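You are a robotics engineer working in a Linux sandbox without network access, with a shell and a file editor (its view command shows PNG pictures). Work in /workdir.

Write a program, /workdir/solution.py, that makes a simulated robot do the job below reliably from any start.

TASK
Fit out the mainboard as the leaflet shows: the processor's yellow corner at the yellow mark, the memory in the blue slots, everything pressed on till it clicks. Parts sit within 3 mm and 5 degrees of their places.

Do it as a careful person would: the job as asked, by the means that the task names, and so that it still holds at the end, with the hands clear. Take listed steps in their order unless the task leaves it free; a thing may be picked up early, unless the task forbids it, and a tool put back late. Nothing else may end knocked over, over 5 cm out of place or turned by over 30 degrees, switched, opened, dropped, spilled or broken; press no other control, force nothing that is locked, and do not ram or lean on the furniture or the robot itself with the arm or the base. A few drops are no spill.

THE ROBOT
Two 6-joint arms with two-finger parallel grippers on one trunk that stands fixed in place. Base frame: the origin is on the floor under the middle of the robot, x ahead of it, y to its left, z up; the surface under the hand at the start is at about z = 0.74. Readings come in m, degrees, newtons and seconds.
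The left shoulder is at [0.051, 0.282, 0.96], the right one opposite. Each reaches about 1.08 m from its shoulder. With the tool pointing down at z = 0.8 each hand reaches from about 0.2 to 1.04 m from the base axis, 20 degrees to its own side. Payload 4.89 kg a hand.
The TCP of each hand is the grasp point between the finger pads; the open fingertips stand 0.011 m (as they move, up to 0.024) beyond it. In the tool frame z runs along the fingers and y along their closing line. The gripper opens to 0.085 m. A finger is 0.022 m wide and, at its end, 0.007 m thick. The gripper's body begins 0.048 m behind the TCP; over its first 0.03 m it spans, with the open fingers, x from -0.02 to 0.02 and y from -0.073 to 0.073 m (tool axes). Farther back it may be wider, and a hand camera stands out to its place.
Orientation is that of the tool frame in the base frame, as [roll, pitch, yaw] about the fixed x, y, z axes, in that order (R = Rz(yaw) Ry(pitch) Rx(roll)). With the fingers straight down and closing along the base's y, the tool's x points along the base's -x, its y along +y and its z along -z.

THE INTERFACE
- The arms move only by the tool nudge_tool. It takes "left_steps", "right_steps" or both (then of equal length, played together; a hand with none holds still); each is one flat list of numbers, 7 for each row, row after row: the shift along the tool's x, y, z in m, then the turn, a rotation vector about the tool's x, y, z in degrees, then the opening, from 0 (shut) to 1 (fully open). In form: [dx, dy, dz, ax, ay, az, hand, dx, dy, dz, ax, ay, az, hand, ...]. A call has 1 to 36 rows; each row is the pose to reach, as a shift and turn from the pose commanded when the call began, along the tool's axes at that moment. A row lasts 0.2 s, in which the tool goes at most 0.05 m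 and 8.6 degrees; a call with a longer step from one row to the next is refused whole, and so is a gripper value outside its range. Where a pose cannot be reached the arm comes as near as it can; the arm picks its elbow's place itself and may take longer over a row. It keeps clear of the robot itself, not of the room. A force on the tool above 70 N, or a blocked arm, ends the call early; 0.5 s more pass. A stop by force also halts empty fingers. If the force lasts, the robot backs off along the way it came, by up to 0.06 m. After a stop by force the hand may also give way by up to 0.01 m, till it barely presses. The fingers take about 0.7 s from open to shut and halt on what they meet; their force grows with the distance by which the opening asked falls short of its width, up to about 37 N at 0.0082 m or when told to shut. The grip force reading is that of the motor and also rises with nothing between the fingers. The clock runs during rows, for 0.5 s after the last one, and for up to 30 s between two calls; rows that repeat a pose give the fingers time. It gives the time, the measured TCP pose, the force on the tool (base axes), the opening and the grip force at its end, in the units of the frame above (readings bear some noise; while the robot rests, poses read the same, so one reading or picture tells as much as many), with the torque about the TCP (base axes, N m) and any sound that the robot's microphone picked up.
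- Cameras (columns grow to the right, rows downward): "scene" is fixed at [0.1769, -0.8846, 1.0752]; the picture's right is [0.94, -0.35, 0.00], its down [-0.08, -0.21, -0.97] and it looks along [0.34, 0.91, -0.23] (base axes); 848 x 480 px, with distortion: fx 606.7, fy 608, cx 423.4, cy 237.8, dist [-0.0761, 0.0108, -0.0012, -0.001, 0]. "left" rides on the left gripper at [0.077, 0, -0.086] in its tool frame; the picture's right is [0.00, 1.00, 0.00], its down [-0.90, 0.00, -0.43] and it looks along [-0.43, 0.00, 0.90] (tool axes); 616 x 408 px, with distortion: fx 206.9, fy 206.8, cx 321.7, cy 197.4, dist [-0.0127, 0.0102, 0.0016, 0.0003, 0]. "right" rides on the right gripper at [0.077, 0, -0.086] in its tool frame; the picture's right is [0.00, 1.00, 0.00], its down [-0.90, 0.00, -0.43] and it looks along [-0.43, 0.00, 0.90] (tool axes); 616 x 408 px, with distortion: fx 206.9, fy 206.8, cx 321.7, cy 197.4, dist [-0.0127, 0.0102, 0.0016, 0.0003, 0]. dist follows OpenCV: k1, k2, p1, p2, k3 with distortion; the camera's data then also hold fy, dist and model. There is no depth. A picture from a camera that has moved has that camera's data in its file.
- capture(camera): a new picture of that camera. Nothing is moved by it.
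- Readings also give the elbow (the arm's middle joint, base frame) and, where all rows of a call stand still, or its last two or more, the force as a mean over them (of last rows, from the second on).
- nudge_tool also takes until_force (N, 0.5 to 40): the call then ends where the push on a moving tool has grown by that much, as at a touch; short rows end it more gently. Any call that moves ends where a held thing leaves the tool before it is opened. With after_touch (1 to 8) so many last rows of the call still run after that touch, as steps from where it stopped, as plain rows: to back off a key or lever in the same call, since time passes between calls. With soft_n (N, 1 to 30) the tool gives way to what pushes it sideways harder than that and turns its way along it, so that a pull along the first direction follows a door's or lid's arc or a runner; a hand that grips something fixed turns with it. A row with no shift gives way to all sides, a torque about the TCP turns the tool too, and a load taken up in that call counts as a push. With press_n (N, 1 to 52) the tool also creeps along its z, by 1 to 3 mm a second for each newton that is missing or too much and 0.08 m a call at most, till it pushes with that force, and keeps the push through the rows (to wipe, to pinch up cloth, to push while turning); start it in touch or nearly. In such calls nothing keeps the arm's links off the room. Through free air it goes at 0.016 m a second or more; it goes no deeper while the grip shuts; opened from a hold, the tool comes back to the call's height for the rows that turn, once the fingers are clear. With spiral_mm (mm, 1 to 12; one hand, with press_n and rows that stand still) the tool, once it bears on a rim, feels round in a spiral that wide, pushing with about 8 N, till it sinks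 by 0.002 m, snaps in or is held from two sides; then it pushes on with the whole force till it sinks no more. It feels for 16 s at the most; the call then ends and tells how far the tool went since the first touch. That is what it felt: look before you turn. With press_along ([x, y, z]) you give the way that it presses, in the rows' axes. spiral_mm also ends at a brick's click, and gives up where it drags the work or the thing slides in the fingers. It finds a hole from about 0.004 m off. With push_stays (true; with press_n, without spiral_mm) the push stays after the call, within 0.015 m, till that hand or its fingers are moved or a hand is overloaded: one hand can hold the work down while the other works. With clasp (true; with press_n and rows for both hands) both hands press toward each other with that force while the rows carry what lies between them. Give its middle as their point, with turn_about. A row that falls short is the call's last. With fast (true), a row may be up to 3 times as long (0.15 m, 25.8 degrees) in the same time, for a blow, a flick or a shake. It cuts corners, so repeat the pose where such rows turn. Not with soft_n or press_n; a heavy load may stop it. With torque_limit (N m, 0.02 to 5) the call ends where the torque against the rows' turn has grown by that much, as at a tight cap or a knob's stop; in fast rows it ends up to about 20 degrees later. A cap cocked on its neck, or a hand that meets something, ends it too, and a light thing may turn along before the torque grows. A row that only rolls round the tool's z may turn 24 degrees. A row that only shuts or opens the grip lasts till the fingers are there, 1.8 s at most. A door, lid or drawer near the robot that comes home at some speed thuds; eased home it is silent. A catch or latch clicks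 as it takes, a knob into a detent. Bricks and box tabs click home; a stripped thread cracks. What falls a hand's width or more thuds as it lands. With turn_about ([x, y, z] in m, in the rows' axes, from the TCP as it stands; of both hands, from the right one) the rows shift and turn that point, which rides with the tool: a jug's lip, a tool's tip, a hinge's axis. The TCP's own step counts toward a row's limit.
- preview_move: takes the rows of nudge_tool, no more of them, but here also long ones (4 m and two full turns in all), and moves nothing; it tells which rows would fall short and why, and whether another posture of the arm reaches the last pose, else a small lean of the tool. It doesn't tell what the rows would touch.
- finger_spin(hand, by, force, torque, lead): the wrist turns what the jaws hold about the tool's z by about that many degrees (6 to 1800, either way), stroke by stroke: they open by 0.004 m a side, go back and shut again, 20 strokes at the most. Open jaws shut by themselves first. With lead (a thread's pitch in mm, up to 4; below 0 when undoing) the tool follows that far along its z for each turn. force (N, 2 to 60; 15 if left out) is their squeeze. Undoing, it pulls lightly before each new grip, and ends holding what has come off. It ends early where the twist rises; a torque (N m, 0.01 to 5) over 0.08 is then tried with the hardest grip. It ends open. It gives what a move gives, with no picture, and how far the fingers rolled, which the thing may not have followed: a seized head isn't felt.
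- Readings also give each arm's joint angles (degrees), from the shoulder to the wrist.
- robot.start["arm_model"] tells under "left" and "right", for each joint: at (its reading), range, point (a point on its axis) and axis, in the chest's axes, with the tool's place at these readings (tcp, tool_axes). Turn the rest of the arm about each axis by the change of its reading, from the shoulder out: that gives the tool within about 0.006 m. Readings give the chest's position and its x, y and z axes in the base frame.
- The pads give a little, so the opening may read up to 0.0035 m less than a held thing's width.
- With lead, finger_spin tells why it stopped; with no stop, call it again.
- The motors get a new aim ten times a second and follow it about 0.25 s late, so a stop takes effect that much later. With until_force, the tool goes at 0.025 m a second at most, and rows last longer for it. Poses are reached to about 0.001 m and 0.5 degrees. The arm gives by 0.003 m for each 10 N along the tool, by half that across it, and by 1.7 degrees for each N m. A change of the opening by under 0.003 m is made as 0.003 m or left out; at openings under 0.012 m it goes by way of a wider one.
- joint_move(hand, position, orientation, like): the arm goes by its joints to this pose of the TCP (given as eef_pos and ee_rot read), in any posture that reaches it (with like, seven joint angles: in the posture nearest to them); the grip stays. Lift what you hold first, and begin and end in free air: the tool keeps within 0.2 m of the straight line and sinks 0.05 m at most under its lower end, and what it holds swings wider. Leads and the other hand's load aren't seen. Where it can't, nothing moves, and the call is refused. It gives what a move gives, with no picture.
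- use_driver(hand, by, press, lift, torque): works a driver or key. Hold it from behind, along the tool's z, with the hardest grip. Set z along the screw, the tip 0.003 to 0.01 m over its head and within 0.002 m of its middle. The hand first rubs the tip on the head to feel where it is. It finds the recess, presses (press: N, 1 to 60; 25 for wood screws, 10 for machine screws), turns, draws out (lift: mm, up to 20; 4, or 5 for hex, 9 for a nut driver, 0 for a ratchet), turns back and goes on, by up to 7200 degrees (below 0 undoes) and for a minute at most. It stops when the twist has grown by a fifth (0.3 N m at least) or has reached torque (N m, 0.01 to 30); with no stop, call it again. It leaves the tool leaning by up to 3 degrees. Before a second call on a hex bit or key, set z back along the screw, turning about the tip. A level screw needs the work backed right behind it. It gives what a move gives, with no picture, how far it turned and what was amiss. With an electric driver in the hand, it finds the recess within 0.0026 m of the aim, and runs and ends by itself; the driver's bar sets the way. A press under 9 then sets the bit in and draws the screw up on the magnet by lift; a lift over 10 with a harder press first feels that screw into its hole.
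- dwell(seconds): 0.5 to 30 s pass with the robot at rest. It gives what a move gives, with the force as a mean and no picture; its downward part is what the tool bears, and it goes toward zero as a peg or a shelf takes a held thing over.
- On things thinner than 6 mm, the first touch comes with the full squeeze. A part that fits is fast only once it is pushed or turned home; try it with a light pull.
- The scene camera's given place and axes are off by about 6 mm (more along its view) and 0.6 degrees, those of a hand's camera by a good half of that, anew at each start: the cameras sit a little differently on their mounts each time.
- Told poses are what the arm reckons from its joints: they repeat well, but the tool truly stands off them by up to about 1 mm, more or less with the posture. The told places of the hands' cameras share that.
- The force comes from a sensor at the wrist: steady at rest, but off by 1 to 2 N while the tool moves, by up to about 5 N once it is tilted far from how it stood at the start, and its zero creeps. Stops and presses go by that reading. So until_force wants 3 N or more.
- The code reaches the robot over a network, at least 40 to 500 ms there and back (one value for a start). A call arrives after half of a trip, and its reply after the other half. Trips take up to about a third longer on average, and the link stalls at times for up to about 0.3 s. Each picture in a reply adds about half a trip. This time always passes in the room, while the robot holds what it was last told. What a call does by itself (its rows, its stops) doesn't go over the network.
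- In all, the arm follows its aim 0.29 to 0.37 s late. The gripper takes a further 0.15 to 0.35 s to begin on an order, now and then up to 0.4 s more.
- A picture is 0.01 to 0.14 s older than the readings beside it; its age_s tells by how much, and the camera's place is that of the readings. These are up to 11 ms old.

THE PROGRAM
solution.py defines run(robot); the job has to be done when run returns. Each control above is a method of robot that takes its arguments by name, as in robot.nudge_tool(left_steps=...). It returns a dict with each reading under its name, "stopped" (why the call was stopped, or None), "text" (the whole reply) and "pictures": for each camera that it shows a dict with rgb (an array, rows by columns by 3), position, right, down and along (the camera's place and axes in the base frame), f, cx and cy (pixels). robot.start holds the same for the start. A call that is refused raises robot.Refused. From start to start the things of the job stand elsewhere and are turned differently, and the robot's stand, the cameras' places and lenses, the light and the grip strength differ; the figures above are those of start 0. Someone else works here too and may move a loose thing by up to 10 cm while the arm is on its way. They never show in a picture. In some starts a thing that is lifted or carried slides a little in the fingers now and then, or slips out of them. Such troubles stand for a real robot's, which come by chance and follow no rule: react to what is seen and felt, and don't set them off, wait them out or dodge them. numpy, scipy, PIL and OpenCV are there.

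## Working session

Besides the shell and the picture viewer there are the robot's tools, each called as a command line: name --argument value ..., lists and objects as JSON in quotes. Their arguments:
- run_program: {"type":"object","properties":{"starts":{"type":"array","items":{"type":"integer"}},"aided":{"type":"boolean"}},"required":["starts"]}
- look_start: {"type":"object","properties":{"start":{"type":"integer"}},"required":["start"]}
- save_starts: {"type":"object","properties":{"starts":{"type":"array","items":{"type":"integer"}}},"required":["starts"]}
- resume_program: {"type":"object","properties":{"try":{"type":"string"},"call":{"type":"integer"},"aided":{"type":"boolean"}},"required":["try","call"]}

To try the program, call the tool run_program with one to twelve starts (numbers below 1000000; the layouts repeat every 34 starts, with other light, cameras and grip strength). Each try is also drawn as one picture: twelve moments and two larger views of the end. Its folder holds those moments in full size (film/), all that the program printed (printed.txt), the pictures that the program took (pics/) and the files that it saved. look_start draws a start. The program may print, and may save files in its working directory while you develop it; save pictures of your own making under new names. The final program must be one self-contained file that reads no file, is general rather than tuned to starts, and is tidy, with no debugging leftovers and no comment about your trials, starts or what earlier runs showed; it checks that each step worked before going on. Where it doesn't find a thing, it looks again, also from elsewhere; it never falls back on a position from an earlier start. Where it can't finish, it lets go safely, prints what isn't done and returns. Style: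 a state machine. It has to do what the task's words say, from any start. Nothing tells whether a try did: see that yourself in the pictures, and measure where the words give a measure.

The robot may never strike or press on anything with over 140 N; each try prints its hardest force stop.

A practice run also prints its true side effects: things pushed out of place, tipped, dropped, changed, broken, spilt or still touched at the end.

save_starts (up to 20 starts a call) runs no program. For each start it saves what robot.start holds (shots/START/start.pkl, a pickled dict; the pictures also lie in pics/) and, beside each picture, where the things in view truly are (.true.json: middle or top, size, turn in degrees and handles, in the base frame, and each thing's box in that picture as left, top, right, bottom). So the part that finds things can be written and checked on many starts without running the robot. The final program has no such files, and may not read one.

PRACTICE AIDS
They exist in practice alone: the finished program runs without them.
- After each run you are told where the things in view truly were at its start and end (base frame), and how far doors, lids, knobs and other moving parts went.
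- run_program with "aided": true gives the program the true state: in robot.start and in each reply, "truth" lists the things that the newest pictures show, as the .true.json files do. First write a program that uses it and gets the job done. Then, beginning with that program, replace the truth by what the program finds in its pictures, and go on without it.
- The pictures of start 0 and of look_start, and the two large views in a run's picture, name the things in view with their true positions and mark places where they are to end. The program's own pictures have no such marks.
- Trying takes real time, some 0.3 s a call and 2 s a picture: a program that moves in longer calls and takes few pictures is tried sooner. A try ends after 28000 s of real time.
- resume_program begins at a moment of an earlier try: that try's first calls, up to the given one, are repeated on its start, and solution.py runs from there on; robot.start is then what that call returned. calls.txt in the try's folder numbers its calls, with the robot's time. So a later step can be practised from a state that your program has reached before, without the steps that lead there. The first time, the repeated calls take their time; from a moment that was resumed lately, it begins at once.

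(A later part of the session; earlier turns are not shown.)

```bash
cd /workdir; cat > dev/slips.py <<'EOF'
import re,sys,glob
for d in sorted(glob.glob('runs/008_*')):
    print('#####',d)
    L=open(d+'/printed.txt').read().split('\n')
    cur=None;prev=None
    for l in L:
        if l.startswith('====='): cur=l[6:];prev=None;continue
        if l.startswith('MOVED'): print('   ',cur,'|',l);continue
        m=re.match(r'\s+IN (\S+) (\S+) (.*?) \[(.*?)\] yaw (\S+) tilt (\S+) w (\S+) (\S+) at \[(.*)\]',l)
        if m:
            t,tag,n,p,yaw,tilt,w,f,at=m.groups();p=[float(x) for x in p.split()]
            st=(tag,p,float(yaw),float(tilt),float(w),f,t)
            if prev and tag in('lift','high','carry','over'):
                dp=max(abs(a-b) for a,b in zip(p,prev[1]));dy=abs((st[2]-prev[2]+180)%360-180);dt=abs(st[3]-prev[3])
                if dp>1.3 or dy>1.5 or dt>1.5: print('   ',cur,prev,'->',st)
            prev=st
        elif l.strip() and ('left the' in l or 'slip' in l or 'thud' in l): print('     >>',cur,l[:300])
EOF
python3 dev/slips.py
```

```text
##### runs/008_start10
    cooler fan | MOVED 167.7 down cooler fan [ 104.  -250.4  747. ] 67.0 0
    cooler fan ('shut', [47.3, -53.4, 16.4], 78.0, 0.0, 0.0, '19.7', '169.6') -> ('lift', [46.9, -53.6, 34.9], 78.0, 0.0, 0.0, '20.0', '171.3')
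    cooler fan ('lift', [46.9, -53.6, 34.9], 78.0, 0.0, 0.0, '20.0', '171.3') -> ('high', [46.9, -54.1, 132.9], 78.0, 0.0, 0.0, '20.2', '173.1')
    cooler fan ('high', [46.9, -54.1, 132.9], 78.0, 0.0, 0.0, '20.2', '173.1') -> ('carry', [-67.7, -248.8, 133.9], 68.0, 0.0, 0.0, '20.0', '175.8')
    cooler fan ('carry', [-67.7, -248.8, 133.9], 68.0, 0.0, 0.0, '20.0', '175.8') -> ('over', [-67.6, -250.2, 92.7], 68.0, 0.0, 0.0, '19.7', '177.1')
    security module ('shut', [-0.9, 0.2, 27.1], 360.0, 1.0, 0.0044, '24.2', '354.0') -> ('lift', [-0.8, -0.6, 34.9], 360.0, 1.0, 0.0016, '20.0', '355.7')
##### runs/008_start2
    cooler fan ('shut', [0.2, -0.0, 15.1], 270.0, 0.0, 0.0601, '26.9', '175.4') -> ('lift', [0.5, 0.2, 19.6], 270.0, 2.0, 0.0601, '2.2', '177.2')
    coin cell ('shut', [-0.1, -2.2, 27.0], 305.0, 66.0, 0.0044, '23.5', '201.8') -> ('lift', [-0.9, -1.1, 28.0], 328.0, 80.0, 0.0031, '22.2', '203.6')
    security module ('shut', [1.0, 0.4, 27.8], 360.0, 2.0, 0.0044, '23.4', '366.2') -> ('lift', [0.1, 0.2, 34.9], 360.0, 3.0, 0.0016, '20.5', '368.1')
##### runs/008_start3
    push pin | MOVED 131.6 press push pin [ 72.  -37.4 784. ] -136.0 3
     >> memory stick  left t 255.9 p [0.6733 0.2607 0.8801] err [ 0.3 -0.3  0.1] [ 0.   0.2 -0.1] f [-0.4  0.4 -0.2] m [-0.06 -0.06  0.  ] w 0.0 25.7 stopped in row 4 (left hand): the held thing left the tool; the commanded pose is now the measured one ['stopped in row 4 (left hand): the held thing left the tool; the co
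    memory stick | MOVED 255.9 high memory stick [ 60.  203.6 763. ] -90.0 15
    memory stick ('lift', [-0.5, -0.5, 31.9], 270.0, 2.0, 0.0037, '26.9', '254.2') -> ('high', [-0.1, 3.3, 117.1], 270.0, 15.0, 0.0, '25.7', '255.9')
    memory stick ('high', [-0.1, 3.3, 117.1], 270.0, 15.0, 0.0, '25.7', '255.9') -> ('carry', [-18.7, 294.5, 117.3], 270.0, 14.0, 0.0, '24.4', '259.1')
    memory stick ('carry', [-18.7, 294.5, 117.3], 270.0, 14.0, 0.0, '24.4', '259.1') -> ('over', [-17.8, 295.0, 67.0], 270.0, 14.0, 0.0, '25.1', '260.6')
    memory stick ('carry', [1.1, -0.8, 32.4], 270.0, 1.0, 0.0037, '26.1', '338.1') -> ('over', [0.4, -0.7, 36.7], 270.0, 0.0, 0.0037, '26.2', '339.5')
    security module ('shut', [0.0, 0.0, 27.3], 360.0, 1.0, 0.0043, '27.7', '358.5') -> ('lift', [-0.5, 0.2, 33.6], 360.0, 2.0, 0.0015, '24.0', '360.2')
##### runs/008_start4
     >> processor heat sink  right t 37.9 p [ 0.5721 -0.142   0.8766] err [ 0.1 -1.  -3.4] [-0.1  0.1 -0.1] f [ 0.1  0.7 -1.2] m [-0.12  0.02 -0.01] w 0.0268 1.8 stopped in row 5 (right hand): the held thing left the tool; the commanded pose is now the measured one ['stopped in row 5 (right hand): the held thing left the tool;
    processor heat sink | MOVED 37.9 high processor heat sink [  11.  -208.4  758. ] 100.0 0
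    processor heat sink ('lift', [-0.1, 0.7, 12.3], 90.0, 0.0, 0.058, '30.2', '36.2') -> ('high', [-0.9, -6.0, 118.6], 89.0, 0.0, 0.0268, '1.8', '37.9')
    processor heat sink ('high', [-0.9, -6.0, 118.6], 89.0, 0.0, 0.0268, '1.8', '37.9') -> ('carry', [23.1, -208.1, 123.0], 100.0, 0.0, 0.0, '25.1', '40.5')
    processor heat sink ('carry', [23.1, -208.1, 123.0], 100.0, 0.0, 0.0, '25.1', '40.5') -> ('over', [23.7, -208.6, 61.3], 100.0, 0.0, 0.0, '24.7', '42.2')
    push pin ('high', [-0.4, 0.1, 29.8], 270.0, 0.0, 0.012, '31.0', '122.4') -> ('carry', [0.5, -0.3, 29.2], 245.0, 0.0, 0.012, '30.5', '126.2')
     >> security module  left t 373.8 p [0.4178 0.2473 0.8051] err [-0.2  0.3  0.7] [0.1 0.3 0.2] f [ 0.  -0.5 -0.5] m [ 0.07 -0.01  0.01] w 0.0 25.1 stopped in row 5 (left hand): the held thing left the tool; the commanded pose is now the measured one ['stopped in row 5 (left hand): the held thing left the tool; the comma
    security module ('shut', [0.1, 0.3, 28.2], 360.0, 1.0, 0.0044, '27.6', '371.8') -> ('lift', [-0.3, -10.5, 50.2], 360.0, 93.0, 0.0, '25.1', '373.8')
    security module ('lift', [-0.3, -10.5, 50.2], 360.0, 93.0, 0.0, '25.1', '373.8') -> ('high', [-0.4, -10.0, 145.5], 360.0, 93.0, 0.0, '25.1', '375.6')
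    security module ('high', [-0.4, -10.0, 145.5], 360.0, 93.0, 0.0, '25.1', '375.6') -> ('carry', [168.3, -50.1, 146.1], 360.0, 93.0, 0.0, '24.3', '377.9')
    security module ('carry', [168.3, -50.1, 146.1], 360.0, 93.0, 0.0, '24.3', '377.9') -> ('over', [169.0, -51.0, 69.1], 360.0, 93.0, 0.0, '24.7', '379.5')
##### runs/008_start7
    processor ('shut', [-1.2, -1.1, 19.8], 270.0, 1.0, 0.0376, '35.0', '9.2') -> ('lift', [-0.4, 0.8, 21.1], 270.0, 4.0, 0.0348, '34.9', '11.1')
    security module ('shut', [-0.4, -0.1, 27.9], 0.0, 1.0, 0.0044, '31.3', '381.4') -> ('lift', [0.1, -0.5, 33.3], 0.0, 2.0, 0.0016, '28.4', '383.3')
##### runs/008_start8
    processor heat sink | MOVED 34.5 to processor heat sink [ -50.  -261.4  758. ] -97.0 0
    processor heat sink ('shut', [4.9, -55.0, 23.6], 263.0, 0.0, 0.0, '23.0', '39.4') -> ('lift', [4.7, -55.0, 43.4], 263.0, 0.0, 0.0, '23.0', '41.6')
    processor heat sink ('lift', [4.7, -55.0, 43.4], 263.0, 0.0, 0.0, '23.0', '41.6') -> ('high', [5.4, -55.1, 121.6], 263.0, 0.0, 0.0, '23.1', '43.6')
    processor heat sink ('high', [5.4, -55.1, 121.6], 263.0, 0.0, 0.0, '23.1', '43.6') -> ('carry', [83.7, -262.9, 121.9], 262.0, 0.0, 0.0, '23.1', '46.5')
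    processor heat sink ('carry', [83.7, -262.9, 121.9], 262.0, 0.0, 0.0, '23.1', '46.5') -> ('over', [84.6, -263.0, 59.4], 262.0, 0.0, 0.0, '23.2', '48.5')
    security module ('shut', [-0.7, 0.1, 27.1], 360.0, 1.0, 0.0045, '29.3', '424.2') -> ('lift', [-1.5, 0.5, 32.1], 360.0, 3.0, 0.0045, '29.8', '426.3')
```

```bash
cd /workdir; for s in 3 7; do echo "#### $s"; cut -c1-210 runs/008_start$s/printed.txt | grep -v '^ right\|^ left' | head -75; done
```

```text
#### 3
===== processor
  IN 10.0 shut processor [-0.1  1.8 20. ] yaw 270 tilt 3 w 0.0347 31.2 at [-157. -206.  757.]
  IN 11.7 lift processor [-0.3  2.  20.3] yaw 270 tilt 3 w 0.0347 30.4 at [-157. -206.  775.]
  IN 13.5 high processor [ 0.6  1.7 19.7] yaw 270 tilt 3 w 0.0347 30.4 at [-157. -207.  860.]
  IN 16.6 carry processor [ 0.3  1.5 20.2] yaw 270 tilt 3 w 0.0347 31.0 at [ 35.   2. 860.]
  IN 18.2 over processor [-0.   1.9 20.6] yaw 270 tilt 3 w 0.0347 30.3 at [ 35.   2. 784.]
  IN 21.7 touch processor [ 0.2  1.4 19.7] yaw 270 tilt 3 w 0.0347 30.3 at [ 35.   2. 769.]
  IN 23.0 open processor [ 0.1  2.4 22.7] yaw 270 tilt 4 w 0.0465 0.0 at [ 35.   3. 766.]
  IN 25.9 done processor [ -0.5   3.  114. ] yaw 270 tilt 4 w 0.0465 0.1 at [ 35.   3. 766.]
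===== processor heat sink
  IN 33.9 shut processor heat sink [ 0.8  0.2 12.9] yaw 90 tilt 0 w 0.058 30.8 at [ -42. -200.  758.]
  IN 35.7 lift processor heat sink [ 1.7  0.2 12.9] yaw 90 tilt 0 w 0.058 31.0 at [ -43. -200.  778.]
  IN 37.4 high processor heat sink [ 1.6  0.1 12.5] yaw 90 tilt 0 w 0.058 30.6 at [ -43. -200.  867.]
  IN 40.0 carry processor heat sink [ 1.3  0.8 12.8] yaw 90 tilt 0 w 0.058 31.0 at [ 33.   1. 867.]
  IN 41.5 over processor heat sink [ 1.7  0.7 12.9] yaw 90 tilt 0 w 0.058 30.8 at [ 33.   1. 805.]
  IN 45.0 touch processor heat sink [ 1.1  0.5 12.5] yaw 90 tilt 0 w 0.058 31.0 at [ 34.   1. 789.]
  IN 46.8 press processor heat sink [ 1.   0.1 12.1] yaw 90 tilt 0 w 0.058 30.1 at [ 35.  -0. 788.]
  IN 48.1 open processor heat sink [-0.3 -0.6 12.9] yaw 90 tilt 2 w 0.0753 0.1 at [ 35.  -0. 787.]
  IN 51.0 done processor heat sink [ 0.1  0.6 92.9] yaw 90 tilt 2 w 0.0753 0.0 at [ 35.  -0. 787.]
===== push pin
  IN 58.5 shut push pin [ 1.1  0.4 30.2] yaw 270 tilt 0 w 0.0121 30.7 at [  80. -335.  762.]
  IN 60.2 lift push pin [ 1.2  0.1 30.3] yaw 270 tilt 0 w 0.0121 31.0 at [  80. -335.  781.]
  IN 61.8 high push pin [ 1.   0.3 29.5] yaw 270 tilt 0 w 0.0121 30.7 at [  80. -335.  850.]
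  IN 65.5 carry push pin [ 1.3  0.3 29.3] yaw 270 tilt 0 w 0.0121 31.1 at [ 71.  37. 850.]
  IN 66.9 over push pin [ 0.8 -0.3 30.1] yaw 270 tilt 0 w 0.0121 30.8 at [ 72.  37. 798.]
  IN 69.6 touch push pin [ 0.7 -0.1 29.6] yaw 269 tilt 2 w 0.0121 31.1 at [ 72.  37. 787.]
  IN 75.0 press push pin [ 1.7  0.3 20.3] yaw 269 tilt 2 w 0.0115 30.5 at [ 73.  38. 779.]
  IN 77.0 open push pin [ 1.7  0.3 20.3] yaw 269 tilt 2 w 0.0201 0.1 at [ 73.  38. 779.]
  IN 79.9 done push pin [ -0.5  -0.6 101.3] yaw 269 tilt 2 w 0.0205 0.0 at [ 73.  38. 779.]
===== push pin
  IN 87.4 shut push pin [-0.2  0.4 31.7] yaw 270 tilt 1 w 0.0121 29.9 at [  40. -335.  762.]
  IN 89.1 lift push pin [-0.4  0.4 31.9] yaw 270 tilt 1 w 0.0121 30.6 at [  40. -335.  782.]
  IN 90.7 high push pin [-0.2  0.4 31.5] yaw 270 tilt 1 w 0.0121 31.4 at [  40. -335.  850.]
  IN 93.8 carry push pin [ 0.5  0.3 31.7] yaw 270 tilt 0 w 0.0121 30.6 at [ 72. -36. 849.]
  IN 95.2 over push pin [ 0.3 -0.2 31.8] yaw 270 tilt 0 w 0.0121 30.5 at [ 72. -37. 797.]
  IN 97.9 touch push pin [ 0.4  0.1 31.4] yaw 270 tilt 1 w 0.0121 30.4 at [ 72. -37. 787.]
  IN 103.2 press push pin [ 0.8  0.1 20.4] yaw 270 tilt 3 w 0.0121 31.1 at [ 73. -37. 779.]
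  IN 104.6 open push pin [-0.1 -0.2 19.8] yaw 270 tilt 3 w 0.0205 0.0 at [ 73. -37. 779.]
  IN 107.5 done push pin [ -1.2   0.7 100.5] yaw 270 tilt 3 w 0.0205 0.1 at [ 73. -37. 779.]
===== push pin
  IN 114.8 shut push pin [ 0.2 -0.1 29.6] yaw 270 tilt 0 w 0.0121 30.3 at [   0. -335.  762.]
  IN 116.5 lift push pin [ 0.6 -0.1 30.1] yaw 270 tilt 0 w 0.0121 30.9 at [   0. -335.  782.]
  IN 118.1 high push pin [ 0.1 -0.2 29.5] yaw 270 tilt 0 w 0.0121 30.7 at [   0. -335.  849.]
  IN 121.8 carry push pin [ 0.4  0.6 29.4] yaw 270 tilt 1 w 0.0121 31.0 at [ -3.  39. 852.]
  IN 123.2 over push pin [ 0.3  0.6 29.6] yaw 270 tilt 1 w 0.0121 31.1 at [ -3.  39. 800.]
  IN 125.3 touch push pin [ 0.5  0.2 29.7] yaw 270 tilt 1 w 0.0121 31.0 at [ -3.  39. 794.]
MOVED 131.6 press push pin [ 72.  -37.4 784. ] -136.0 3
  IN 131.6 press push pin [ 0.6 -0.1 10.1] yaw 281 tilt 9 w 0.0112 30.4 at [ -1.  38. 790.]
  IN 133.0 open push pin [-4.4 -1.9  7.4] yaw 282 tilt 20 w 0.0201 0.1 at [  0.  34. 792.]
  IN 135.9 done push pin [ 9.4 -0.1 93.5] yaw 66 tilt 49 w 0.0201 0.1 at [ -9.  45. 786.]
===== push pin
  IN 143.5 shut push pin [-1.9  0.1 31.1] yaw 270 tilt 0 w 0.0121 30.6 at [ -40. -335.  762.]
  IN 145.2 lift push pin [-1.6  0.2 30.7] yaw 270 tilt 0 w 0.0121 30.8 at [ -40. -335.  782.]
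  IN 146.8 high push pin [-1.2  0.6 30.4] yaw 270 tilt 0 w 0.0121 30.9 at [ -39. -334.  850.]
  IN 150.1 carry push pin [-2.2  0.2 30.7] yaw 270 tilt 0 w 0.0121 30.5 at [ -1. -35. 849.]
  IN 151.5 over push pin [-2.  -0.1 30.9] yaw 270 tilt 0 w 0.0121 30.5 at [ -1. -35. 797.]
  IN 153.2 touch push pin [-2.  -0.2 30.7] yaw 270 tilt 0 w 0.0121 30.8 at [ -1. -35. 794.]
  IN 159.5 press push pin [-0.1 -0.1 16.4] yaw 279 tilt 9 w 0.0115 30.7 at [ -1. -36. 783.]
  IN 160.8 open push pin [ 0.5 -0.4 16.3] yaw 279 tilt 2 w 0.0205 0.1 at [ -2. -37. 783.]
  IN 163.8 done push pin [-1.7 -1.2 96.8] yaw 279 tilt 2 w 0.0205 0.2 at [ -2. -37. 783.]
===== cooler fan
  IN 171.7 shut cooler fan [-1.2  0.2 14.2] yaw 90 tilt 0 w 0.0601 30.6 at [  93. -228.  748.]
  IN 173.5 lift cooler fan [-0.7 -0.2 15.1] yaw 90 tilt 0 w 0.0601 30.7 at [  93. -228.  767.]
  IN 175.2 high cooler fan [-0.7 -0.1 15.2] yaw 90 tilt 0 w 0.0601 31.2 at [  93. -228.  865.]
  IN 178.0 carry cooler fan [-0.4  0.1 15.1] yaw 90 tilt 0 w 0.0601 30.4 at [ 34.   1. 864.]
  IN 179.3 over cooler fan [-0.8  0.1 15.1] yaw 90 tilt 0 w 0.0601 30.8 at [ 34.   1. 823.]
  IN 182.1 touch cooler fan [-1.1  0.3 14.5] yaw 90 tilt 0 w 0.0601 30.8 at [ 36.   1. 813.]
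  IN 185.6 press cooler fan [-1.   0.3 13.6] yaw 90 tilt 1 w 0.0601 30.7 at [ 36.  -0. 808.]
  IN 187.6 open cooler fan [-1.   0.3 13.6] yaw 90 tilt 2 w 0.0747 0.1 at [ 36.  -0. 808.]
  IN 190.4 done cooler fan [-1.5 -1.6 70.9] yaw 90 tilt 2 w 0.0747 0.1 at [ 36.  -0. 808.]
===== coin cell
  IN 197.8 shut coin cell [ 0.  -0.1 21.8] yaw 270 tilt 2 w 0.0201 31.4 at [-150. -269.  756.]
  IN 199.6 lift coin cell [-0.2  0.2 21.3] yaw 270 tilt 2 w 0.0201 30.5 at [-150. -269.  776.]
  IN 201.3 high coin cell [ 0.  -0.  22.1] yaw 270 tilt 2 w 0.0201 30.6 at [-150. -269.  858.]
  IN 204.3 carry coin cell [-0.1 -0.1 21.1] yaw 269 tilt 1 w 0.0201 30.5 at [-100.  -22.  858.]
#### 7
===== processor
  IN 9.2 shut processor [-1.2 -1.1 19.8] yaw 270 tilt 1 w 0.0376 35.0 at [-150. -210.  756.]
  IN 11.1 lift processor [-0.4  0.8 21.1] yaw 270 tilt 4 w 0.0348 34.9 at [-151. -208.  774.]
  IN 13.1 high processor [-0.7  0.7 20.9] yaw 270 tilt 4 w 0.0348 34.9 at [-151. -208.  859.]
  IN 16.4 carry processor [-1.3  0.2 21.5] yaw 270 tilt 4 w 0.0348 34.6 at [ 36.   1. 858.]
  IN 18.1 over processor [-0.9  0.3 20.5] yaw 270 tilt 4 w 0.0348 34.6 at [ 36.   1. 783.]
  IN 21.6 touch processor [-0.9  0.3 21.4] yaw 270 tilt 4 w 0.0348 34.9 at [ 36.   1. 768.]
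  IN 23.1 open processor [ 0.1 -0.7 24.4] yaw 270 tilt 0 w 0.0456 0.1 at [ 35.  -0. 765.]
  IN 26.3 done processor [ -0.1  -0.4 115.7] yaw 270 tilt 0 w 0.0456 0.1 at [ 35.  -0. 765.]
===== processor heat sink
  IN 35.5 shut processor heat sink [-0.2  0.5 13.3] yaw 90 tilt 0 w 0.058 34.2 at [   2. -215.  758.]
  IN 37.4 lift processor heat sink [ 0.  -0.2 12.6] yaw 90 tilt 0 w 0.058 34.8 at [   1. -215.  778.]
  IN 39.4 high processor heat sink [ 0.  -0.  12.8] yaw 90 tilt 0 w 0.058 34.7 at [   1. -215.  867.]
  IN 42.5 carry processor heat sink [-0.6 -0.7 12.8] yaw 90 tilt 0 w 0.058 34.0 at [ 35.  -0. 867.]
  IN 44.2 over processor heat sink [-0.3 -0.7 12.9] yaw 90 tilt 0 w 0.058 34.5 at [ 35.  -0. 805.]
  IN 48.4 touch processor heat sink [-0.4 -0.4 12.6] yaw 90 tilt 0 w 0.058 34.8 at [ 35.  -0. 786.]
  IN 50.1 press processor heat sink [-0.3 -0.6 12.5] yaw 90 tilt 0 w 0.058 34.4 at [ 35.  -0. 786.]
  IN 51.6 open processor heat sink [-0.3 -0.6 12.5] yaw 90 tilt 0 w 0.0752 0.0 at [ 35.  -0. 786.]
  IN 54.9 done processor heat sink [-0.  -0.7 94.5] yaw 90 tilt 0 w 0.0752 0.1 at [ 35.  -0. 786.]
===== push pin
  IN 63.0 shut push pin [-0.3 -0.7 30.4] yaw 270 tilt 2 w 0.012 34.9 at [  80. -336.  762.]
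  IN 65.0 lift push pin [-0.4 -0.2 30.4] yaw 270 tilt 2 w 0.012 34.7 at [  81. -336.  782.]
  IN 66.7 high push pin [-0.3 -0.5 30.6] yaw 270 tilt 2 w 0.012 34.2 at [  80. -336.  849.]
  IN 70.6 carry push pin [ 0.5 -0.5 29.8] yaw 270 tilt 2 w 0.012 34.7 at [ 73.  37. 850.]
  IN 72.1 over push pin [ 0.5 -0.3 30.1] yaw 270 tilt 2 w 0.012 34.4 at [ 73.  37. 798.]
  IN 74.9 touch push pin [ 0.  -0.8 30.4] yaw 270 tilt 2 w 0.012 34.9 at [ 73.  37. 787.]
  IN 79.4 press push pin [ 0.6 -0.7 27.2] yaw 269 tilt 2 w 0.012 34.4 at [ 73.  38. 779.]
  IN 80.8 open push pin [ 0.2 -0.8 28.3] yaw 269 tilt 1 w 0.0204 0.1 at [ 73.  37. 779.]
  IN 84.0 done push pin [ -0.5   0.  101.5] yaw 269 tilt 1 w 0.0204 0.0 at [ 73.  37. 779.]
===== push pin
  IN 92.5 shut push pin [-0.8 -0.5 30.5] yaw 270 tilt 0 w 0.012 35.0 at [  40. -335.  762.]
  IN 94.4 lift push pin [-0.7 -0.6 30.8] yaw 270 tilt 0 w 0.012 34.6 at [  40. -335.  782.]
  IN 96.1 high push pin [-0.5 -0.7 30.9] yaw 270 tilt 0 w 0.012 34.9 at [  40. -335.  849.]
  IN 99.4 carry push pin [-1.4 -0.4 30.8] yaw 270 tilt 1 w 0.012 35.0 at [ 72. -38. 850.]
  IN 100.9 over push pin [-1.6 -0.7 30.7] yaw 270 tilt 0 w 0.012 34.1 at [ 72. -38. 798.]
  IN 103.9 touch push pin [-1.7  0.3 30.5] yaw 270 tilt 0 w 0.012 35.0 at [ 73. -37. 787.]
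  IN 108.1 press push pin [-1.1  0.3 30.4] yaw 270 tilt 0 w 0.012 35.2 at [ 73. -37. 778.]
  IN 109.6 open push pin [-1.3  0.3 30.4] yaw 270 tilt 0 w 0.0204 0.0 at [ 73. -37. 778.]
  IN 112.8 done push pin [ -1.4   0.8 102. ] yaw 270 tilt 0 w 0.0204 0.1 at [ 73. -37. 778.]
===== push pin
  IN 120.8 shut push pin [-0.2 -1.2 30.8] yaw 270 tilt 1 w 0.012 35.4 at [   0. -336.  762.]
  IN 122.7 lift push pin [-0.3 -0.8 29.9] yaw 270 tilt 1 w 0.012 34.6 at [   0. -336.  783.]
  IN 124.5 high push pin [-0.5 -0.5 30.3] yaw 270 tilt 1 w 0.012 35.0 at [   0. -336.  850.]
  IN 128.4 carry push pin [-1.4 -0.5 30.9] yaw 270 tilt 1 w 0.012 34.4 at [ -3.  36. 849.]
  IN 129.9 over push pin [-1.6  0.3 30.1] yaw 270 tilt 1 w 0.012 35.4 at [ -2.  37. 798.]
  IN 132.9 touch push pin [-1.  -0.4 30. ] yaw 270 tilt 1 w 0.012 35.1 at [ -3.  37. 787.]
  IN 137.1 press push pin [-1.   0.3 30.1] yaw 270 tilt 1 w 0.012 35.0 at [ -2.  38. 778.]
  IN 138.6 open push pin [-0.9  0.8 30.2] yaw 270 tilt 1 w 0.0204 0.0 at [ -2.  37. 778.]
  IN 141.8 done push pin [ -0.6   0.2 102.1] yaw 270 tilt 1 w 0.0204 0.1 at [ -2.  37. 778.]
===== push pin
  IN 150.1 shut push pin [-0.2 -0.7 29.8] yaw 270 tilt 3 w 0.0124 34.9 at [ -40. -336.  762.]
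  IN 152.0 lift push pin [-0.4 -0.3 29.1] yaw 270 tilt 2 w 0.012 34.7 at [ -40. -336.  783.]
  IN 153.8 high push pin [-0.2 -0.3 29.3] yaw 270 tilt 2 w 0.012 35.0 at [ -40. -336.  850.]
  IN 157.3 carry push pin [-0.1 -0.9 29.6] yaw 270 tilt 2 w 0.012 34.5 at [ -2. -39. 850.]
  IN 158.8 over push pin [-0.2 -0.2 30.2] yaw 270 tilt 2 w 0.012 34.6 at [ -2. -38. 798.]
  IN 161.7 touch push pin [-0.1 -0.6 29.6] yaw 270 tilt 2 w 0.012 34.7 at [ -2. -38. 787.]
  IN 166.0 press push pin [ 0.6 -1.2 28.8] yaw 269 tilt 1 w 0.012 35.0 at [ -2. -38. 778.]
  IN 167.6 open push pin [-1.   0.1 28.8] yaw 269 tilt 1 w 0.0204 0.1 at [ -2. -37. 778.]
  IN 170.8 done push pin [ -1.6   1.  102.6] yaw 269 tilt 1 w 0.0204 0.1 at [ -2. -37. 778.]
===== cooler fan
  IN 179.6 shut cooler fan [-1.6 -0.9 15.1] yaw 90 tilt 0 w 0.06 34.4 at [-144. -364.  748.]
  IN 181.5 lift cooler fan [-1.7 -0.6 16. ] yaw 90 tilt 0 w 0.06 35.1 at [-144. -364.  767.]
  IN 183.4 high cooler fan [-1.3 -0.3 15.6] yaw 90 tilt 0 w 0.06 34.3 at [-144. -362.  864.]
  IN 187.7 carry cooler fan [-2.2 -1.2 15.8] yaw 90 tilt 1 w 0.06 34.0 at [ 37.  -1. 865.]
  IN 189.3 over cooler fan [-2.1 -0.5 15.6] yaw 90 tilt 1 w 0.06 34.5 at [ 38.  -0. 825.]
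  IN 192.6 touch cooler fan [-2.5 -0.3 15.8] yaw 90 tilt 1 w 0.06 34.6 at [ 38.  -0. 812.]
  IN 195.5 press cooler fan [-2.6 -0.4 16.1] yaw 90 tilt 0 w 0.06 34.4 at [ 39.  -0. 811.]
  IN 197.0 open cooler fan [-2.7 -0.5 16.1] yaw 90 tilt 0 w 0.0752 0.2 at [ 39.  -0. 811.]
  IN 200.2 done cooler fan [-4.3 -0.2 69. ] yaw 90 tilt 0 w 0.0752 0.1 at [ 39.  -0. 811.]
===== coin cell
  IN 208.4 shut coin cell [-0.4 -0.8 21.5] yaw 270 tilt 2 w 0.02 34.6 at [-150. -270.  756.]
  IN 210.3 lift coin cell [-0.1 -0.4 22.4] yaw 270 tilt 2 w 0.02 35.1 at [-150. -270.  775.]
  IN 212.2 high coin cell [-0.2 -1.  22.3] yaw 270 tilt 2 w 0.02 35.1 at [-150. -270.  857.]
  IN 215.3 carry coin cell [-0.6 -0.8 21.8] yaw 270 tilt 2 w 0.02 35.0 at [-99. -22. 857.]
  IN 217.1 over coin cell [-0.7 -0.4 22.2] yaw 270 tilt 2 w 0.02 34.8 at [-99. -22. 783.]
```

```bash
cd /workdir
cat dev/geo.py dev/mont.py dev/tab.py dev/cal6.py dev/ba.py | head -220; ls runs/005_start23/pics | grep png | tr '\n' ' '; ls runs/006_start24/pics | grep png | tr '\n' ' '; ls runs/007_start24/pics | grep png | tr '\n' ' '; python3 -c "import cv2,scipy,numpy,sys;print(cv2.__version__,scipy.__version__,numpy.__version__,sys.version)"
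```

```text
import numpy as np, cv2, json, pickle
def loadpic(png):
    p=json.load(open(png.replace('.png','.json')))
    for k in ['position','right','down','along','dist']: p[k]=np.array(p[k],float)
    p['rgb']=cv2.imread(png)[:,:,::-1].copy()
    return p
def KK(p): return np.array([[p['f'],0,p['cx']],[0,p.get('fy',p['f']),p['cy']],[0,0,1.]])
def RR(p): return np.array([p['right'],p['down'],p['along']])
def ray(p,uv):
    n=cv2.undistortPoints(np.array(uv,float).reshape(-1,1,2),KK(p),p['dist']).reshape(-1,2)
    return np.c_[n,np.ones(len(n))]@RR(p)
def onz(p,uv,z):
    d=ray(p,uv); t=(z-p['position'][2])/d[:,2]
    return p['position']+d*t[:,None]
def proj(p,X):
    X=np.asarray(X,float); c=(X-p['position'])@RR(p).T
    x=c[...,0]/c[...,2];y=c[...,1]/c[...,2];k1,k2,p1,p2,k3=p['dist'];r=x*x+y*y
    g=1+k1*r+k2*r*r+k3*r**3
    return np.stack([p['f']*(x*g+2*p1*x*y+p2*(r+2*x*x))+p['cx'],p['fy']*(y*g+p1*(r+2*y*y)+2*p2*x*y)+p['cy']],-1)
def tri(ps,uvs):
    A=np.zeros((3,3));b=np.zeros(3)
    for p,uv in zip(ps,uvs):
        d=ray(p,uv)[0];d/=np.linalg.norm(d);M=np.eye(3)-np.outer(d,d);A+=M;b+=M@p['position']
    return np.linalg.solve(A,b)
def ortho(p,x0,x1,y0,y1,z,res):
    # up = +x, left = +y
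    xs=np.arange(x1,x0,-res);ys=np.arange(y1,y0,-res)
    X,Y=np.meshgrid(xs,ys,indexing='ij')
    uv=proj(p,np.stack([X,Y,np.full_like(X,z)],-1)).astype(np.float32)
    return cv2.remap(p['rgb'],uv[...,0],uv[...,1],cv2.INTER_CUBIC)
def save(f,im): cv2.imwrite(f,im[:,:,::-1] if im.ndim==3 else im)
import sys,cv2,numpy as np,glob
# mont.py run cols scale [crop x0,y0,x1,y1] ids...
run=sys.argv[1];cols=int(sys.argv[2]);k=float(sys.argv[3]);ids=sys.argv[4:]
crop=None
if ',' in ids[0]: crop=list(map(int,ids[0].split(',')));ids=ids[1:]
ims=[]
for i in ids:
    f=sorted(glob.glob(f'/workdir/runs/{run}*/pics/{i}*.png'))[0]
    im=cv2.imread(f)
    if crop: im=im[crop[1]:crop[3],crop[0]:crop[2]]
    im=(255*(im/255.)**0.8).astype(np.uint8)
    im=cv2.resize(im,None,fx=k,fy=k,interpolation=cv2.INTER_CUBIC)
    cv2.putText(im,f.split('/')[-1][:-4],(3,15),0,0.5,(0,255,255),1);ims.append(im)
H=max(i.shape[0] for i in ims);W=max(i.shape[1] for i in ims)
ims=[cv2.copyMakeBorder(i,0,H-i.shape[0],0,W-i.shape[1],0) for i in ims]
while len(ims)%cols: ims.append(ims[0]*0)
cv2.imwrite('/tmp/m.png',np.vstack([np.hstack(ims[i:i+cols]) for i in range(0,len(ims),cols)]))
import json,pickle,sys
import numpy as np
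def truth(s):
    T={}
    for c in ['scene','left','right']:
        for t in json.load(open(f'shots/{s}/pics/000_{c}.true.json'))['things']:
            T[(t['name'],tuple(t['centre']))]=t
    return [t for k,t in sorted(T.items())]
if __name__=='__main__':
  for s in range(40):
    T=truth(s)
    g=lambda n:[t for t in T if t['name']==n]
    r=g('red video card')
    o=np.array(r[0]['centre'][:2])-[0.424,0.323] if r else np.array(g('blue network card')[0]['centre'][:2])-[0.366,0.335]
    out=f'{s:2d} n{len(T)} off {o[0]:.2f},{o[1]:.2f}'
    for n in ['processor','coin cell','processor heat sink','cooler fan','narrow heat sink']:
        for t in g(n):
            c=np.array(t['centre'][:2])-o
            out+=f" |{c[0]:.3f},{c[1]:.3f} y{t['yaw']:.0f}"+(f" T{t['tilt']}" if t['tilt'] else '')
    print(out)
  from collections import Counter
  C=Counter()
  for s in range(40):
    T=truth(s)
    g=lambda n:[t for t in T if t['name']==n]
    r=g('red video card')
    o=np.array(r[0]['centre'][:2])-[0.424,0.323] if r else np.array(g('blue network card')[0]['centre'][:2])-[0.366,0.335]
    for t in T:
        if t['name'] in ['processor','coin cell','processor heat sink','cooler fan','narrow heat sink']: C[(t['name'],tuple(t['size']))]+=1
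        else: C[(t['name'],tuple(t['size']),tuple(np.round(np.array(t['centre'][:2])-o,3).tolist()),t['yaw'],t['tilt'])]+=1
  for k in sorted(C): print(k,C[k])
from ba import *
from sweep import *
import sys
M=np.load('marks.npy')/1e3
def calib(ps,O):
    S=[specks(p) for p in ps];x=np.zeros(10)
    def W(x): return np.c_[M,np.zeros(len(M))]@Rot.from_rotvec([0,0,x[9]]).as_matrix().T+O+x[6:9]
    obs=[]
    for p,s in zip(ps,S):
        if len(s)<15: continue
        w=onz(p,s,O[2])[:,:2]-O[:2];D=(M[None]-w[:,None]).reshape(-1,2);D=D[np.abs(D).max(1)<0.015]
        n=cKDTree(D).query_ball_point(D,0.0012,return_length=True);w2=w+D[n.argmax()]
        if n.max()<8: continue
        for tol in [0.0015,0.0012,0.001,0.0008]:
            d,j=cKDTree(M).query(w2);k=d<tol
            H=np.linalg.lstsq(np.c_[w[k],np.ones(k.sum())],M[j[k]],rcond=None)[0];w2=np.c_[w,np.ones(len(w))]@H
        obs.append((p,j[k],s[k]))
    f=lambda x:np.concatenate([(proj(corr(p,x[:6]),W(x)[j])-s).ravel() for p,j,s in obs]+[x[:6]/0.005,[x[8]/0.0001]])
    r=least_squares(f,x,loss='soft_l1',f_scale=0.3);print(len(obs),np.round(r.x*1e3,2),np.median(np.abs(r.fun)))
    return r.x
if __name__=='__main__':
    fs=sorted(glob.glob('../runs/006_start24/pics/*right.png'))[1:];ps=[loadpic(f) for f in fs]
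    O=np.array([0.613,0.0605,0.7596]);x=calib(ps,O)
    P={f[-13:-10]:corr(p,x[:6]) for f,p in zip(fs,ps)};pickle.dump(P,open('r6.pkl','wb'))
    rows=[]
    for c,ks,z in [((-150,-340),['174','176','178'],0.758),((-170,-133),['180','183','185'],0.764),((-178,48),['187','189','192'],0.764)]:
        r=.04;cx,cy=O[:2]+np.array(c)/1e3
        rows.append(np.hstack([grid(ortho(P[k],cx-r+1e-7,cx+r,cy-r+1e-7,cy+r,z,0.0002),cx+r,cy+r,0.0002) for k in ks]))
    save('/tmp/a.png',np.vstack(rows))
from geo import *
import glob
from scipy.optimize import least_squares
from scipy.spatial.transform import Rotation as Rot
from scipy.spatial import cKDTree
from scipy.sparse import lil_matrix
def ort(R):
    u,_,v=np.linalg.svd(R);return u@v
def corr(p,c,d=np.zeros(6)):
    R=ort(RR(p));q=dict(p)
    q['position']=p['position']+c[:3]@R+d[:3]
    R2=Rot.from_rotvec(c[3:6]).as_matrix()@R@Rot.from_rotvec(d[3:6]).as_matrix().T
    q['right'],q['down'],q['along']=R2
    if len(c)>6: q['f']=p['f']*(1+c[6]);q['fy']=p['fy']*(1+c[6]);q['cx']=p['cx']+c[7]*200;q['cy']=p['cy']+c[8]*200
    return q
def specks(p):
    g=p['rgb'][:,:,0].astype(np.float32)
    d=cv2.GaussianBlur(g,(0,0),1.0)-cv2.GaussianBlur(g,(0,0),2.5)
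    m=(d==cv2.dilate(d,np.ones((5,5))))&(d>12)
    b=cv2.medianBlur(p['rgb'],9).astype(int)
    gr=(b[...,1]>b[...,0]+15)&(b[...,1]>b[...,2]+8)
    m&=cv2.erode(gr.astype(np.uint8),np.ones((7,7)))>0
    m[:3]=m[-3:]=0;m[:,:3]=m[:,-3:]=0
    v,u=np.nonzero(m)
    du=(d[v,u+1]-d[v,u-1])/2/(2*d[v,u]-d[v,u+1]-d[v,u-1]);dv=(d[v+1,u]-d[v-1,u])/2/(2*d[v,u]-d[v+1,u]-d[v-1,u])
    return np.c_[u+du,v+dv]
if __name__=='__main__':
    fs=sorted(glob.glob('../runs/005_start23/pics/0[0-7]*right.png'))[1:29]
    ps=[loadpic(f) for f in fs]
    for p in ps: p['position']=p['position']-[0,-0.1,0]
    S=[specks(p) for p in ps];print([len(s) for s in S])
    zb=0.755
    W=[onz(p,s,zb)[:,:2] for p,s in zip(ps,S)]
    # chain alignment by voting
    M=W[5].copy();obs=[]
    order=np.argsort([np.linalg.norm(p['position']-ps[5]['position']) for p in ps])
    for i in order:
        w=W[i];D=(M[None]-w[:,None]).reshape(-1,2);D=D[np.abs(D).max(1)<0.015]
        t=cKDTree(D);n=t.query_ball_point(D,0.001,return_length=True);w2=w+D[n.argmax()]
        for tol in [0.0015,0.0012,0.001,0.0008,0.0007]:
            d,j=cKDTree(M).query(w2);k=d<tol
            H,_=cv2.findHomography(w[k],M[j[k]],0);w2=cv2.perspectiveTransform(w[None],H)[0]
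        for a in np.nonzero(k)[0]: obs.append((i,j[a],*S[i][a]))
        new=np.nonzero((d>0.002)&(S[i][:,1]<200))[0]
        for n_,a in enumerate(new): obs.append((i,len(M)+n_,*S[i][a]))
        M=np.vstack([M,w2[new]])
    obs=np.array(obs);cnt=np.bincount(obs[:,1].astype(int));obs=obs[cnt[obs[:,1].astype(int)]>=5]
    ids,J=np.unique(obs[:,1].astype(int),return_inverse=True);I=obs[:,0].astype(int);M=M[ids];print(len(M),len(obs))
    N=len(ps)
    for intr in [1,0]:
        def un(x): return x[:9],x[9],x[10:10+6*N].reshape(N,6),x[10+6*N:].reshape(-1,2)
        def res(x):
            c,z,d,m=un(x);r=np.zeros((len(obs),2))
            for i in range(N):
                k=I==i;r[k]=proj(corr(ps[i],c,d[i]),np.c_[m[J[k]],np.full(k.sum(),z)])-obs[k,2:]
            r=r/0.2
            return np.r_[r.ravel(),(d/np.array([4e-4]*3+[1e-3]*3)).ravel(),c[:6]/0.005,c[6:]*(10 if intr else 1e6)]
        x=np.r_[np.zeros(9),zb,np.zeros(6*N),M.ravel()]
        sp=lil_matrix((len(res(x)),len(x)),dtype=int)
        for n,(i,j) in enumerate(zip(I,J)):
            sp[2*n:2*n+2,:10]=1;sp[2*n:2*n+2,10+6*i:16+6*i]=1;sp[2*n:2*n+2,10+6*N+2*j:12+6*N+2*j]=1
        for n in range(6*N): sp[2*len(obs)+n,10+n]=1
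        sp[-9:,:9]=1
        from scipy.optimize._numdiff import approx_derivative
        for it in range(25):
            r=res(x);A=approx_derivative(res,x,method='2-point',sparsity=sp)
            e=(r[:2*len(obs)].reshape(-1,2)**2).sum(1);w=np.ones(len(r));w[:2*len(obs)]=np.repeat(1/(1+e/max(4,3*np.median(e))),2)
            B=A.multiply(w[:,None]).tocsr()
            x=x-np.linalg.solve((B.T@A).toarray(),B.T@r)
            if it%6==0: print(it,np.median(e)**.5*0.2)
        c,z,d,m=un(x);np.set_printoptions(precision=2,suppress=True,linewidth=150)
        print('c',c[:3]*1e3,np.degrees(c[3:6]),c[6:]*200,'z',z,'med',np.median(np.abs(res(x)[:2*len(obs)]))*0.2)
    for i in range(N): print(fs[i][-13:-10],ps[i]['position'],d[i,:3]*1e3,np.degrees(d[i,3:]))
    pickle.dump(dict(ps=[corr(p,c,dd) for p,dd in zip(ps,d)],c=c,z=z,m=m,cnt=cnt[ids]),open('ba.pkl','wb'))
000_left.png 000_right.png 000_scene.png 005_right.png 007_right.png 010_right.png 012_right.png 014_right.png 017_right.png 019_right.png 021_right.png 024_right.png 026_right.png 028_right.png 031_right.png 033_right.png 035_right.png 038_right.png 040_right.png 042_right.png 045_right.png 047_right.png 049_right.png 052_right.png 054_right.png 057_right.png 060_right.png 062_right.png 065_right.png 067_right.png 070_right.png 074_right.png 076_right.png 078_right.png 082_right.png 087_right.png 089_right.png 092_right.png 096_right.png 101_right.png 103_right.png 106_right.png 110_right.png 115_right.png 117_right.png 121_right.png 126_right.png 128_right.png 130_right.png 137_left.png 139_left.png 141_left.png 144_left.png 146_left.png 148_left.png 151_left.png 153_left.png 156_left.png 159_left.png 162_left.png 167_left.png 169_left.png 171_left.png 175_left.png 178_left.png 181_left.png 183_left.png 185_left.png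 187_left.png 000_left.png 000_right.png 000_scene.png 004_right.png 008_right.png 012_right.png 015_right.png 018_right.png 021_right.png 029_right.png 034_right.png 037_right.png 041_right.png 045_right.png 048_right.png 050_right.png 054_right.png 059_right.png 062_right.png 066_right.png 069_right.png 072_right.png 074_right.png 078_right.png 082_right.png 086_right.png 090_right.png 093_right.png 096_right.png 098_right.png 102_right.png 106_right.png 110_right.png 113_right.png 117_right.png 119_right.png 122_right.png 125_right.png 130_right.png 133_right.png 136_right.png 140_right.png 142_right.png 145_right.png 148_right.png 152_right.png 156_right.png 159_right.png 162_right.png 165_right.png 167_right.png 170_right.png 174_right.png 176_right.png 178_right.png 180_right.png 183_right.png 185_right.png 187_right.png 189_right.png 192_right.png 193_right.png 196_right.png 201_right.png 205_right.png 211_right.png 215_right.png 220_right.png 224_right.png 229_right.png 235_left.png 241_left.png 244_left.png 250_left.png 254_left.png 259_left.png 263_right.png 267_left.png 273_left.png 277_left.png 282_left.png 285_left.png 291_left.png 295_left.png 301_left.png 304_left.png 309_left.png 313_left.png 319_left.png 322_left.png 327_left.png 332_left.png 337_left.png 340_right.png 344_left.png 350_left.png 355_right.png 360_right.png 364_right.png 368_right.png 374_right.png 380_left.png 385_left.png 388_right.png 392_left.png 398_left.png 402_left.png 407_left.png 410_right.png 415_left.png 420_left.png 4.12.0 1.16.1 2.3.5 3.13.15 (main, Aug  5 2026, 12:25:43) [GCC 15.3.0]
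```

```bash
cd /workdir; cat > /tmp/a.py <<'EOF'
import cv2,glob,numpy as np
ims=[]
for s in range(0,34):
    f=sorted(glob.glob(f'shots/{s}/pics/*right.png'))[0]
    im=cv2.resize(cv2.imread(f)[:300],None,fx=.5,fy=.5,interpolation=cv2.INTER_AREA)
    cv2.putText(im,str(s),(2,14),0,.5,(0,0,255),1);ims.append(im)
while len(ims)%6: ims.append(ims[0]*0)
cv2.imwrite('/tmp/m.png',np.vstack([np.hstack(ims[i:i+6]) for i in range(0,len(ims),6)]))
EOF
python3 /tmp/a.py
```

```text
(no output)
```

View /tmp/m.png

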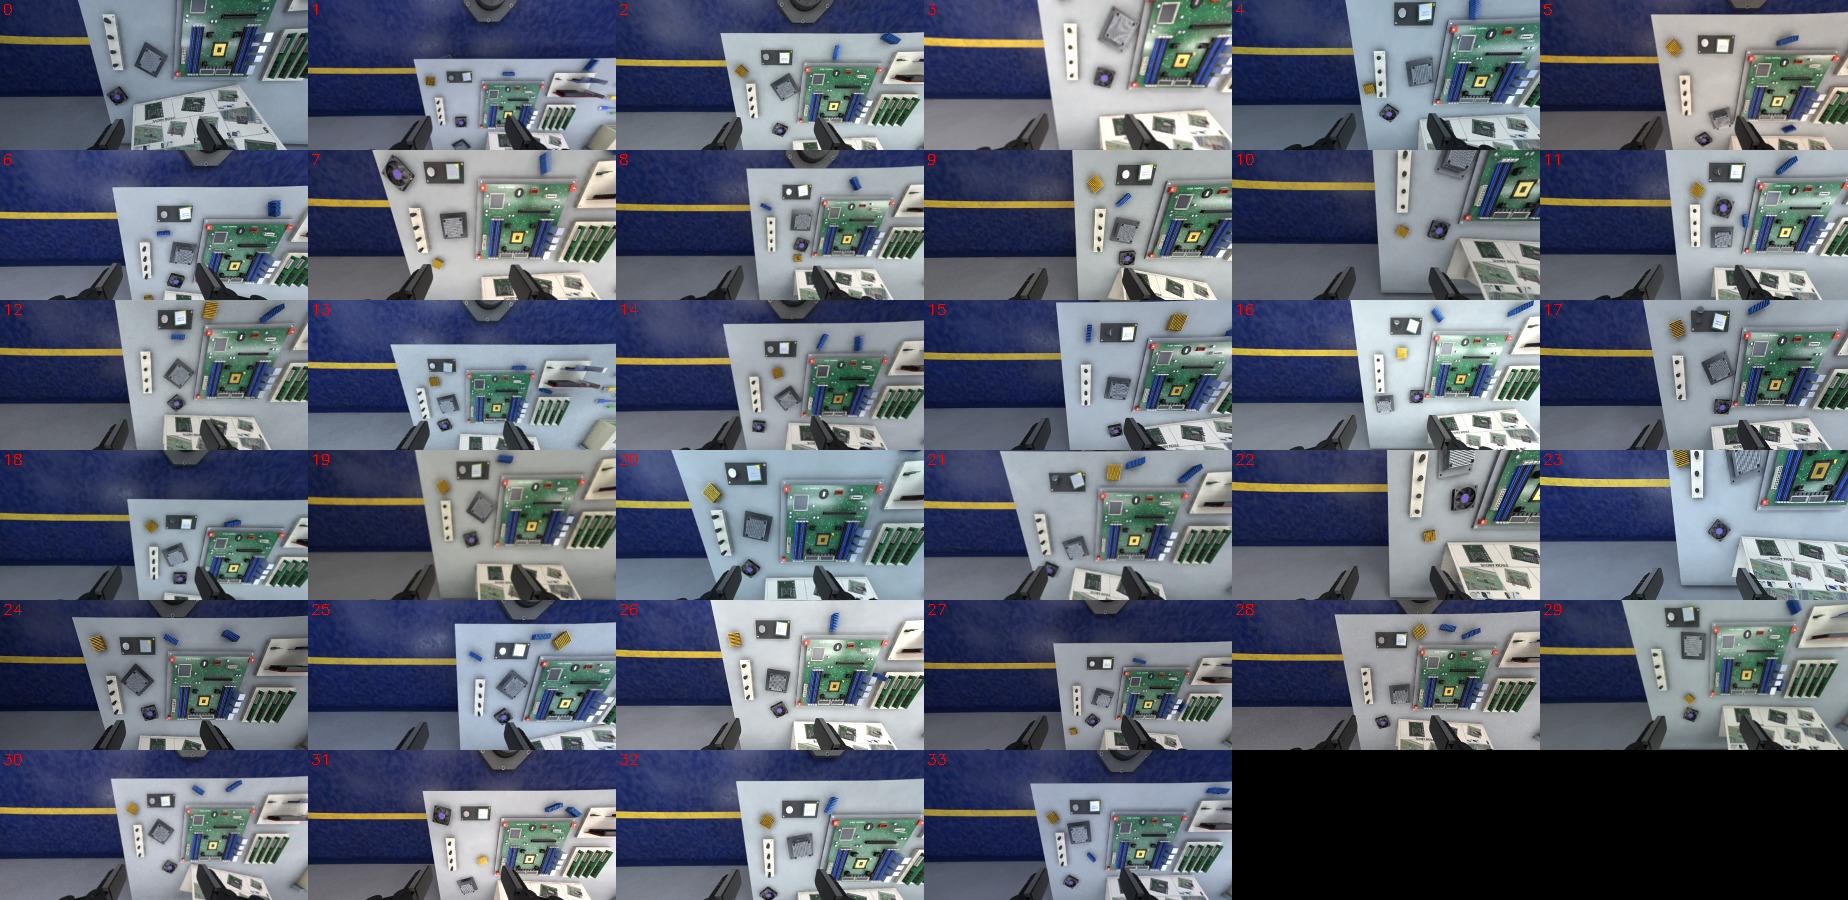

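```bash
cd /workdir; python3 dev/mont.py 007 2 1.5 263 340 388 410; cat runs/007_start24/pics/263_right.json
```

```text
{"position": [0.593, 0.0648, 0.9831], "right": [1.0, -0.0022, -0.0021], "down": [-0.003, -0.7182, -0.6959], "along": [0.0, 0.6959, -0.7182], "f": 206.9, "cx": 321.7, "cy": 197.4, "fy": 206.8, "dist": [-0.0127, 0.0102, 0.0016, 0.0003, 0], "model": "radial", "age_s": 0.072}
```

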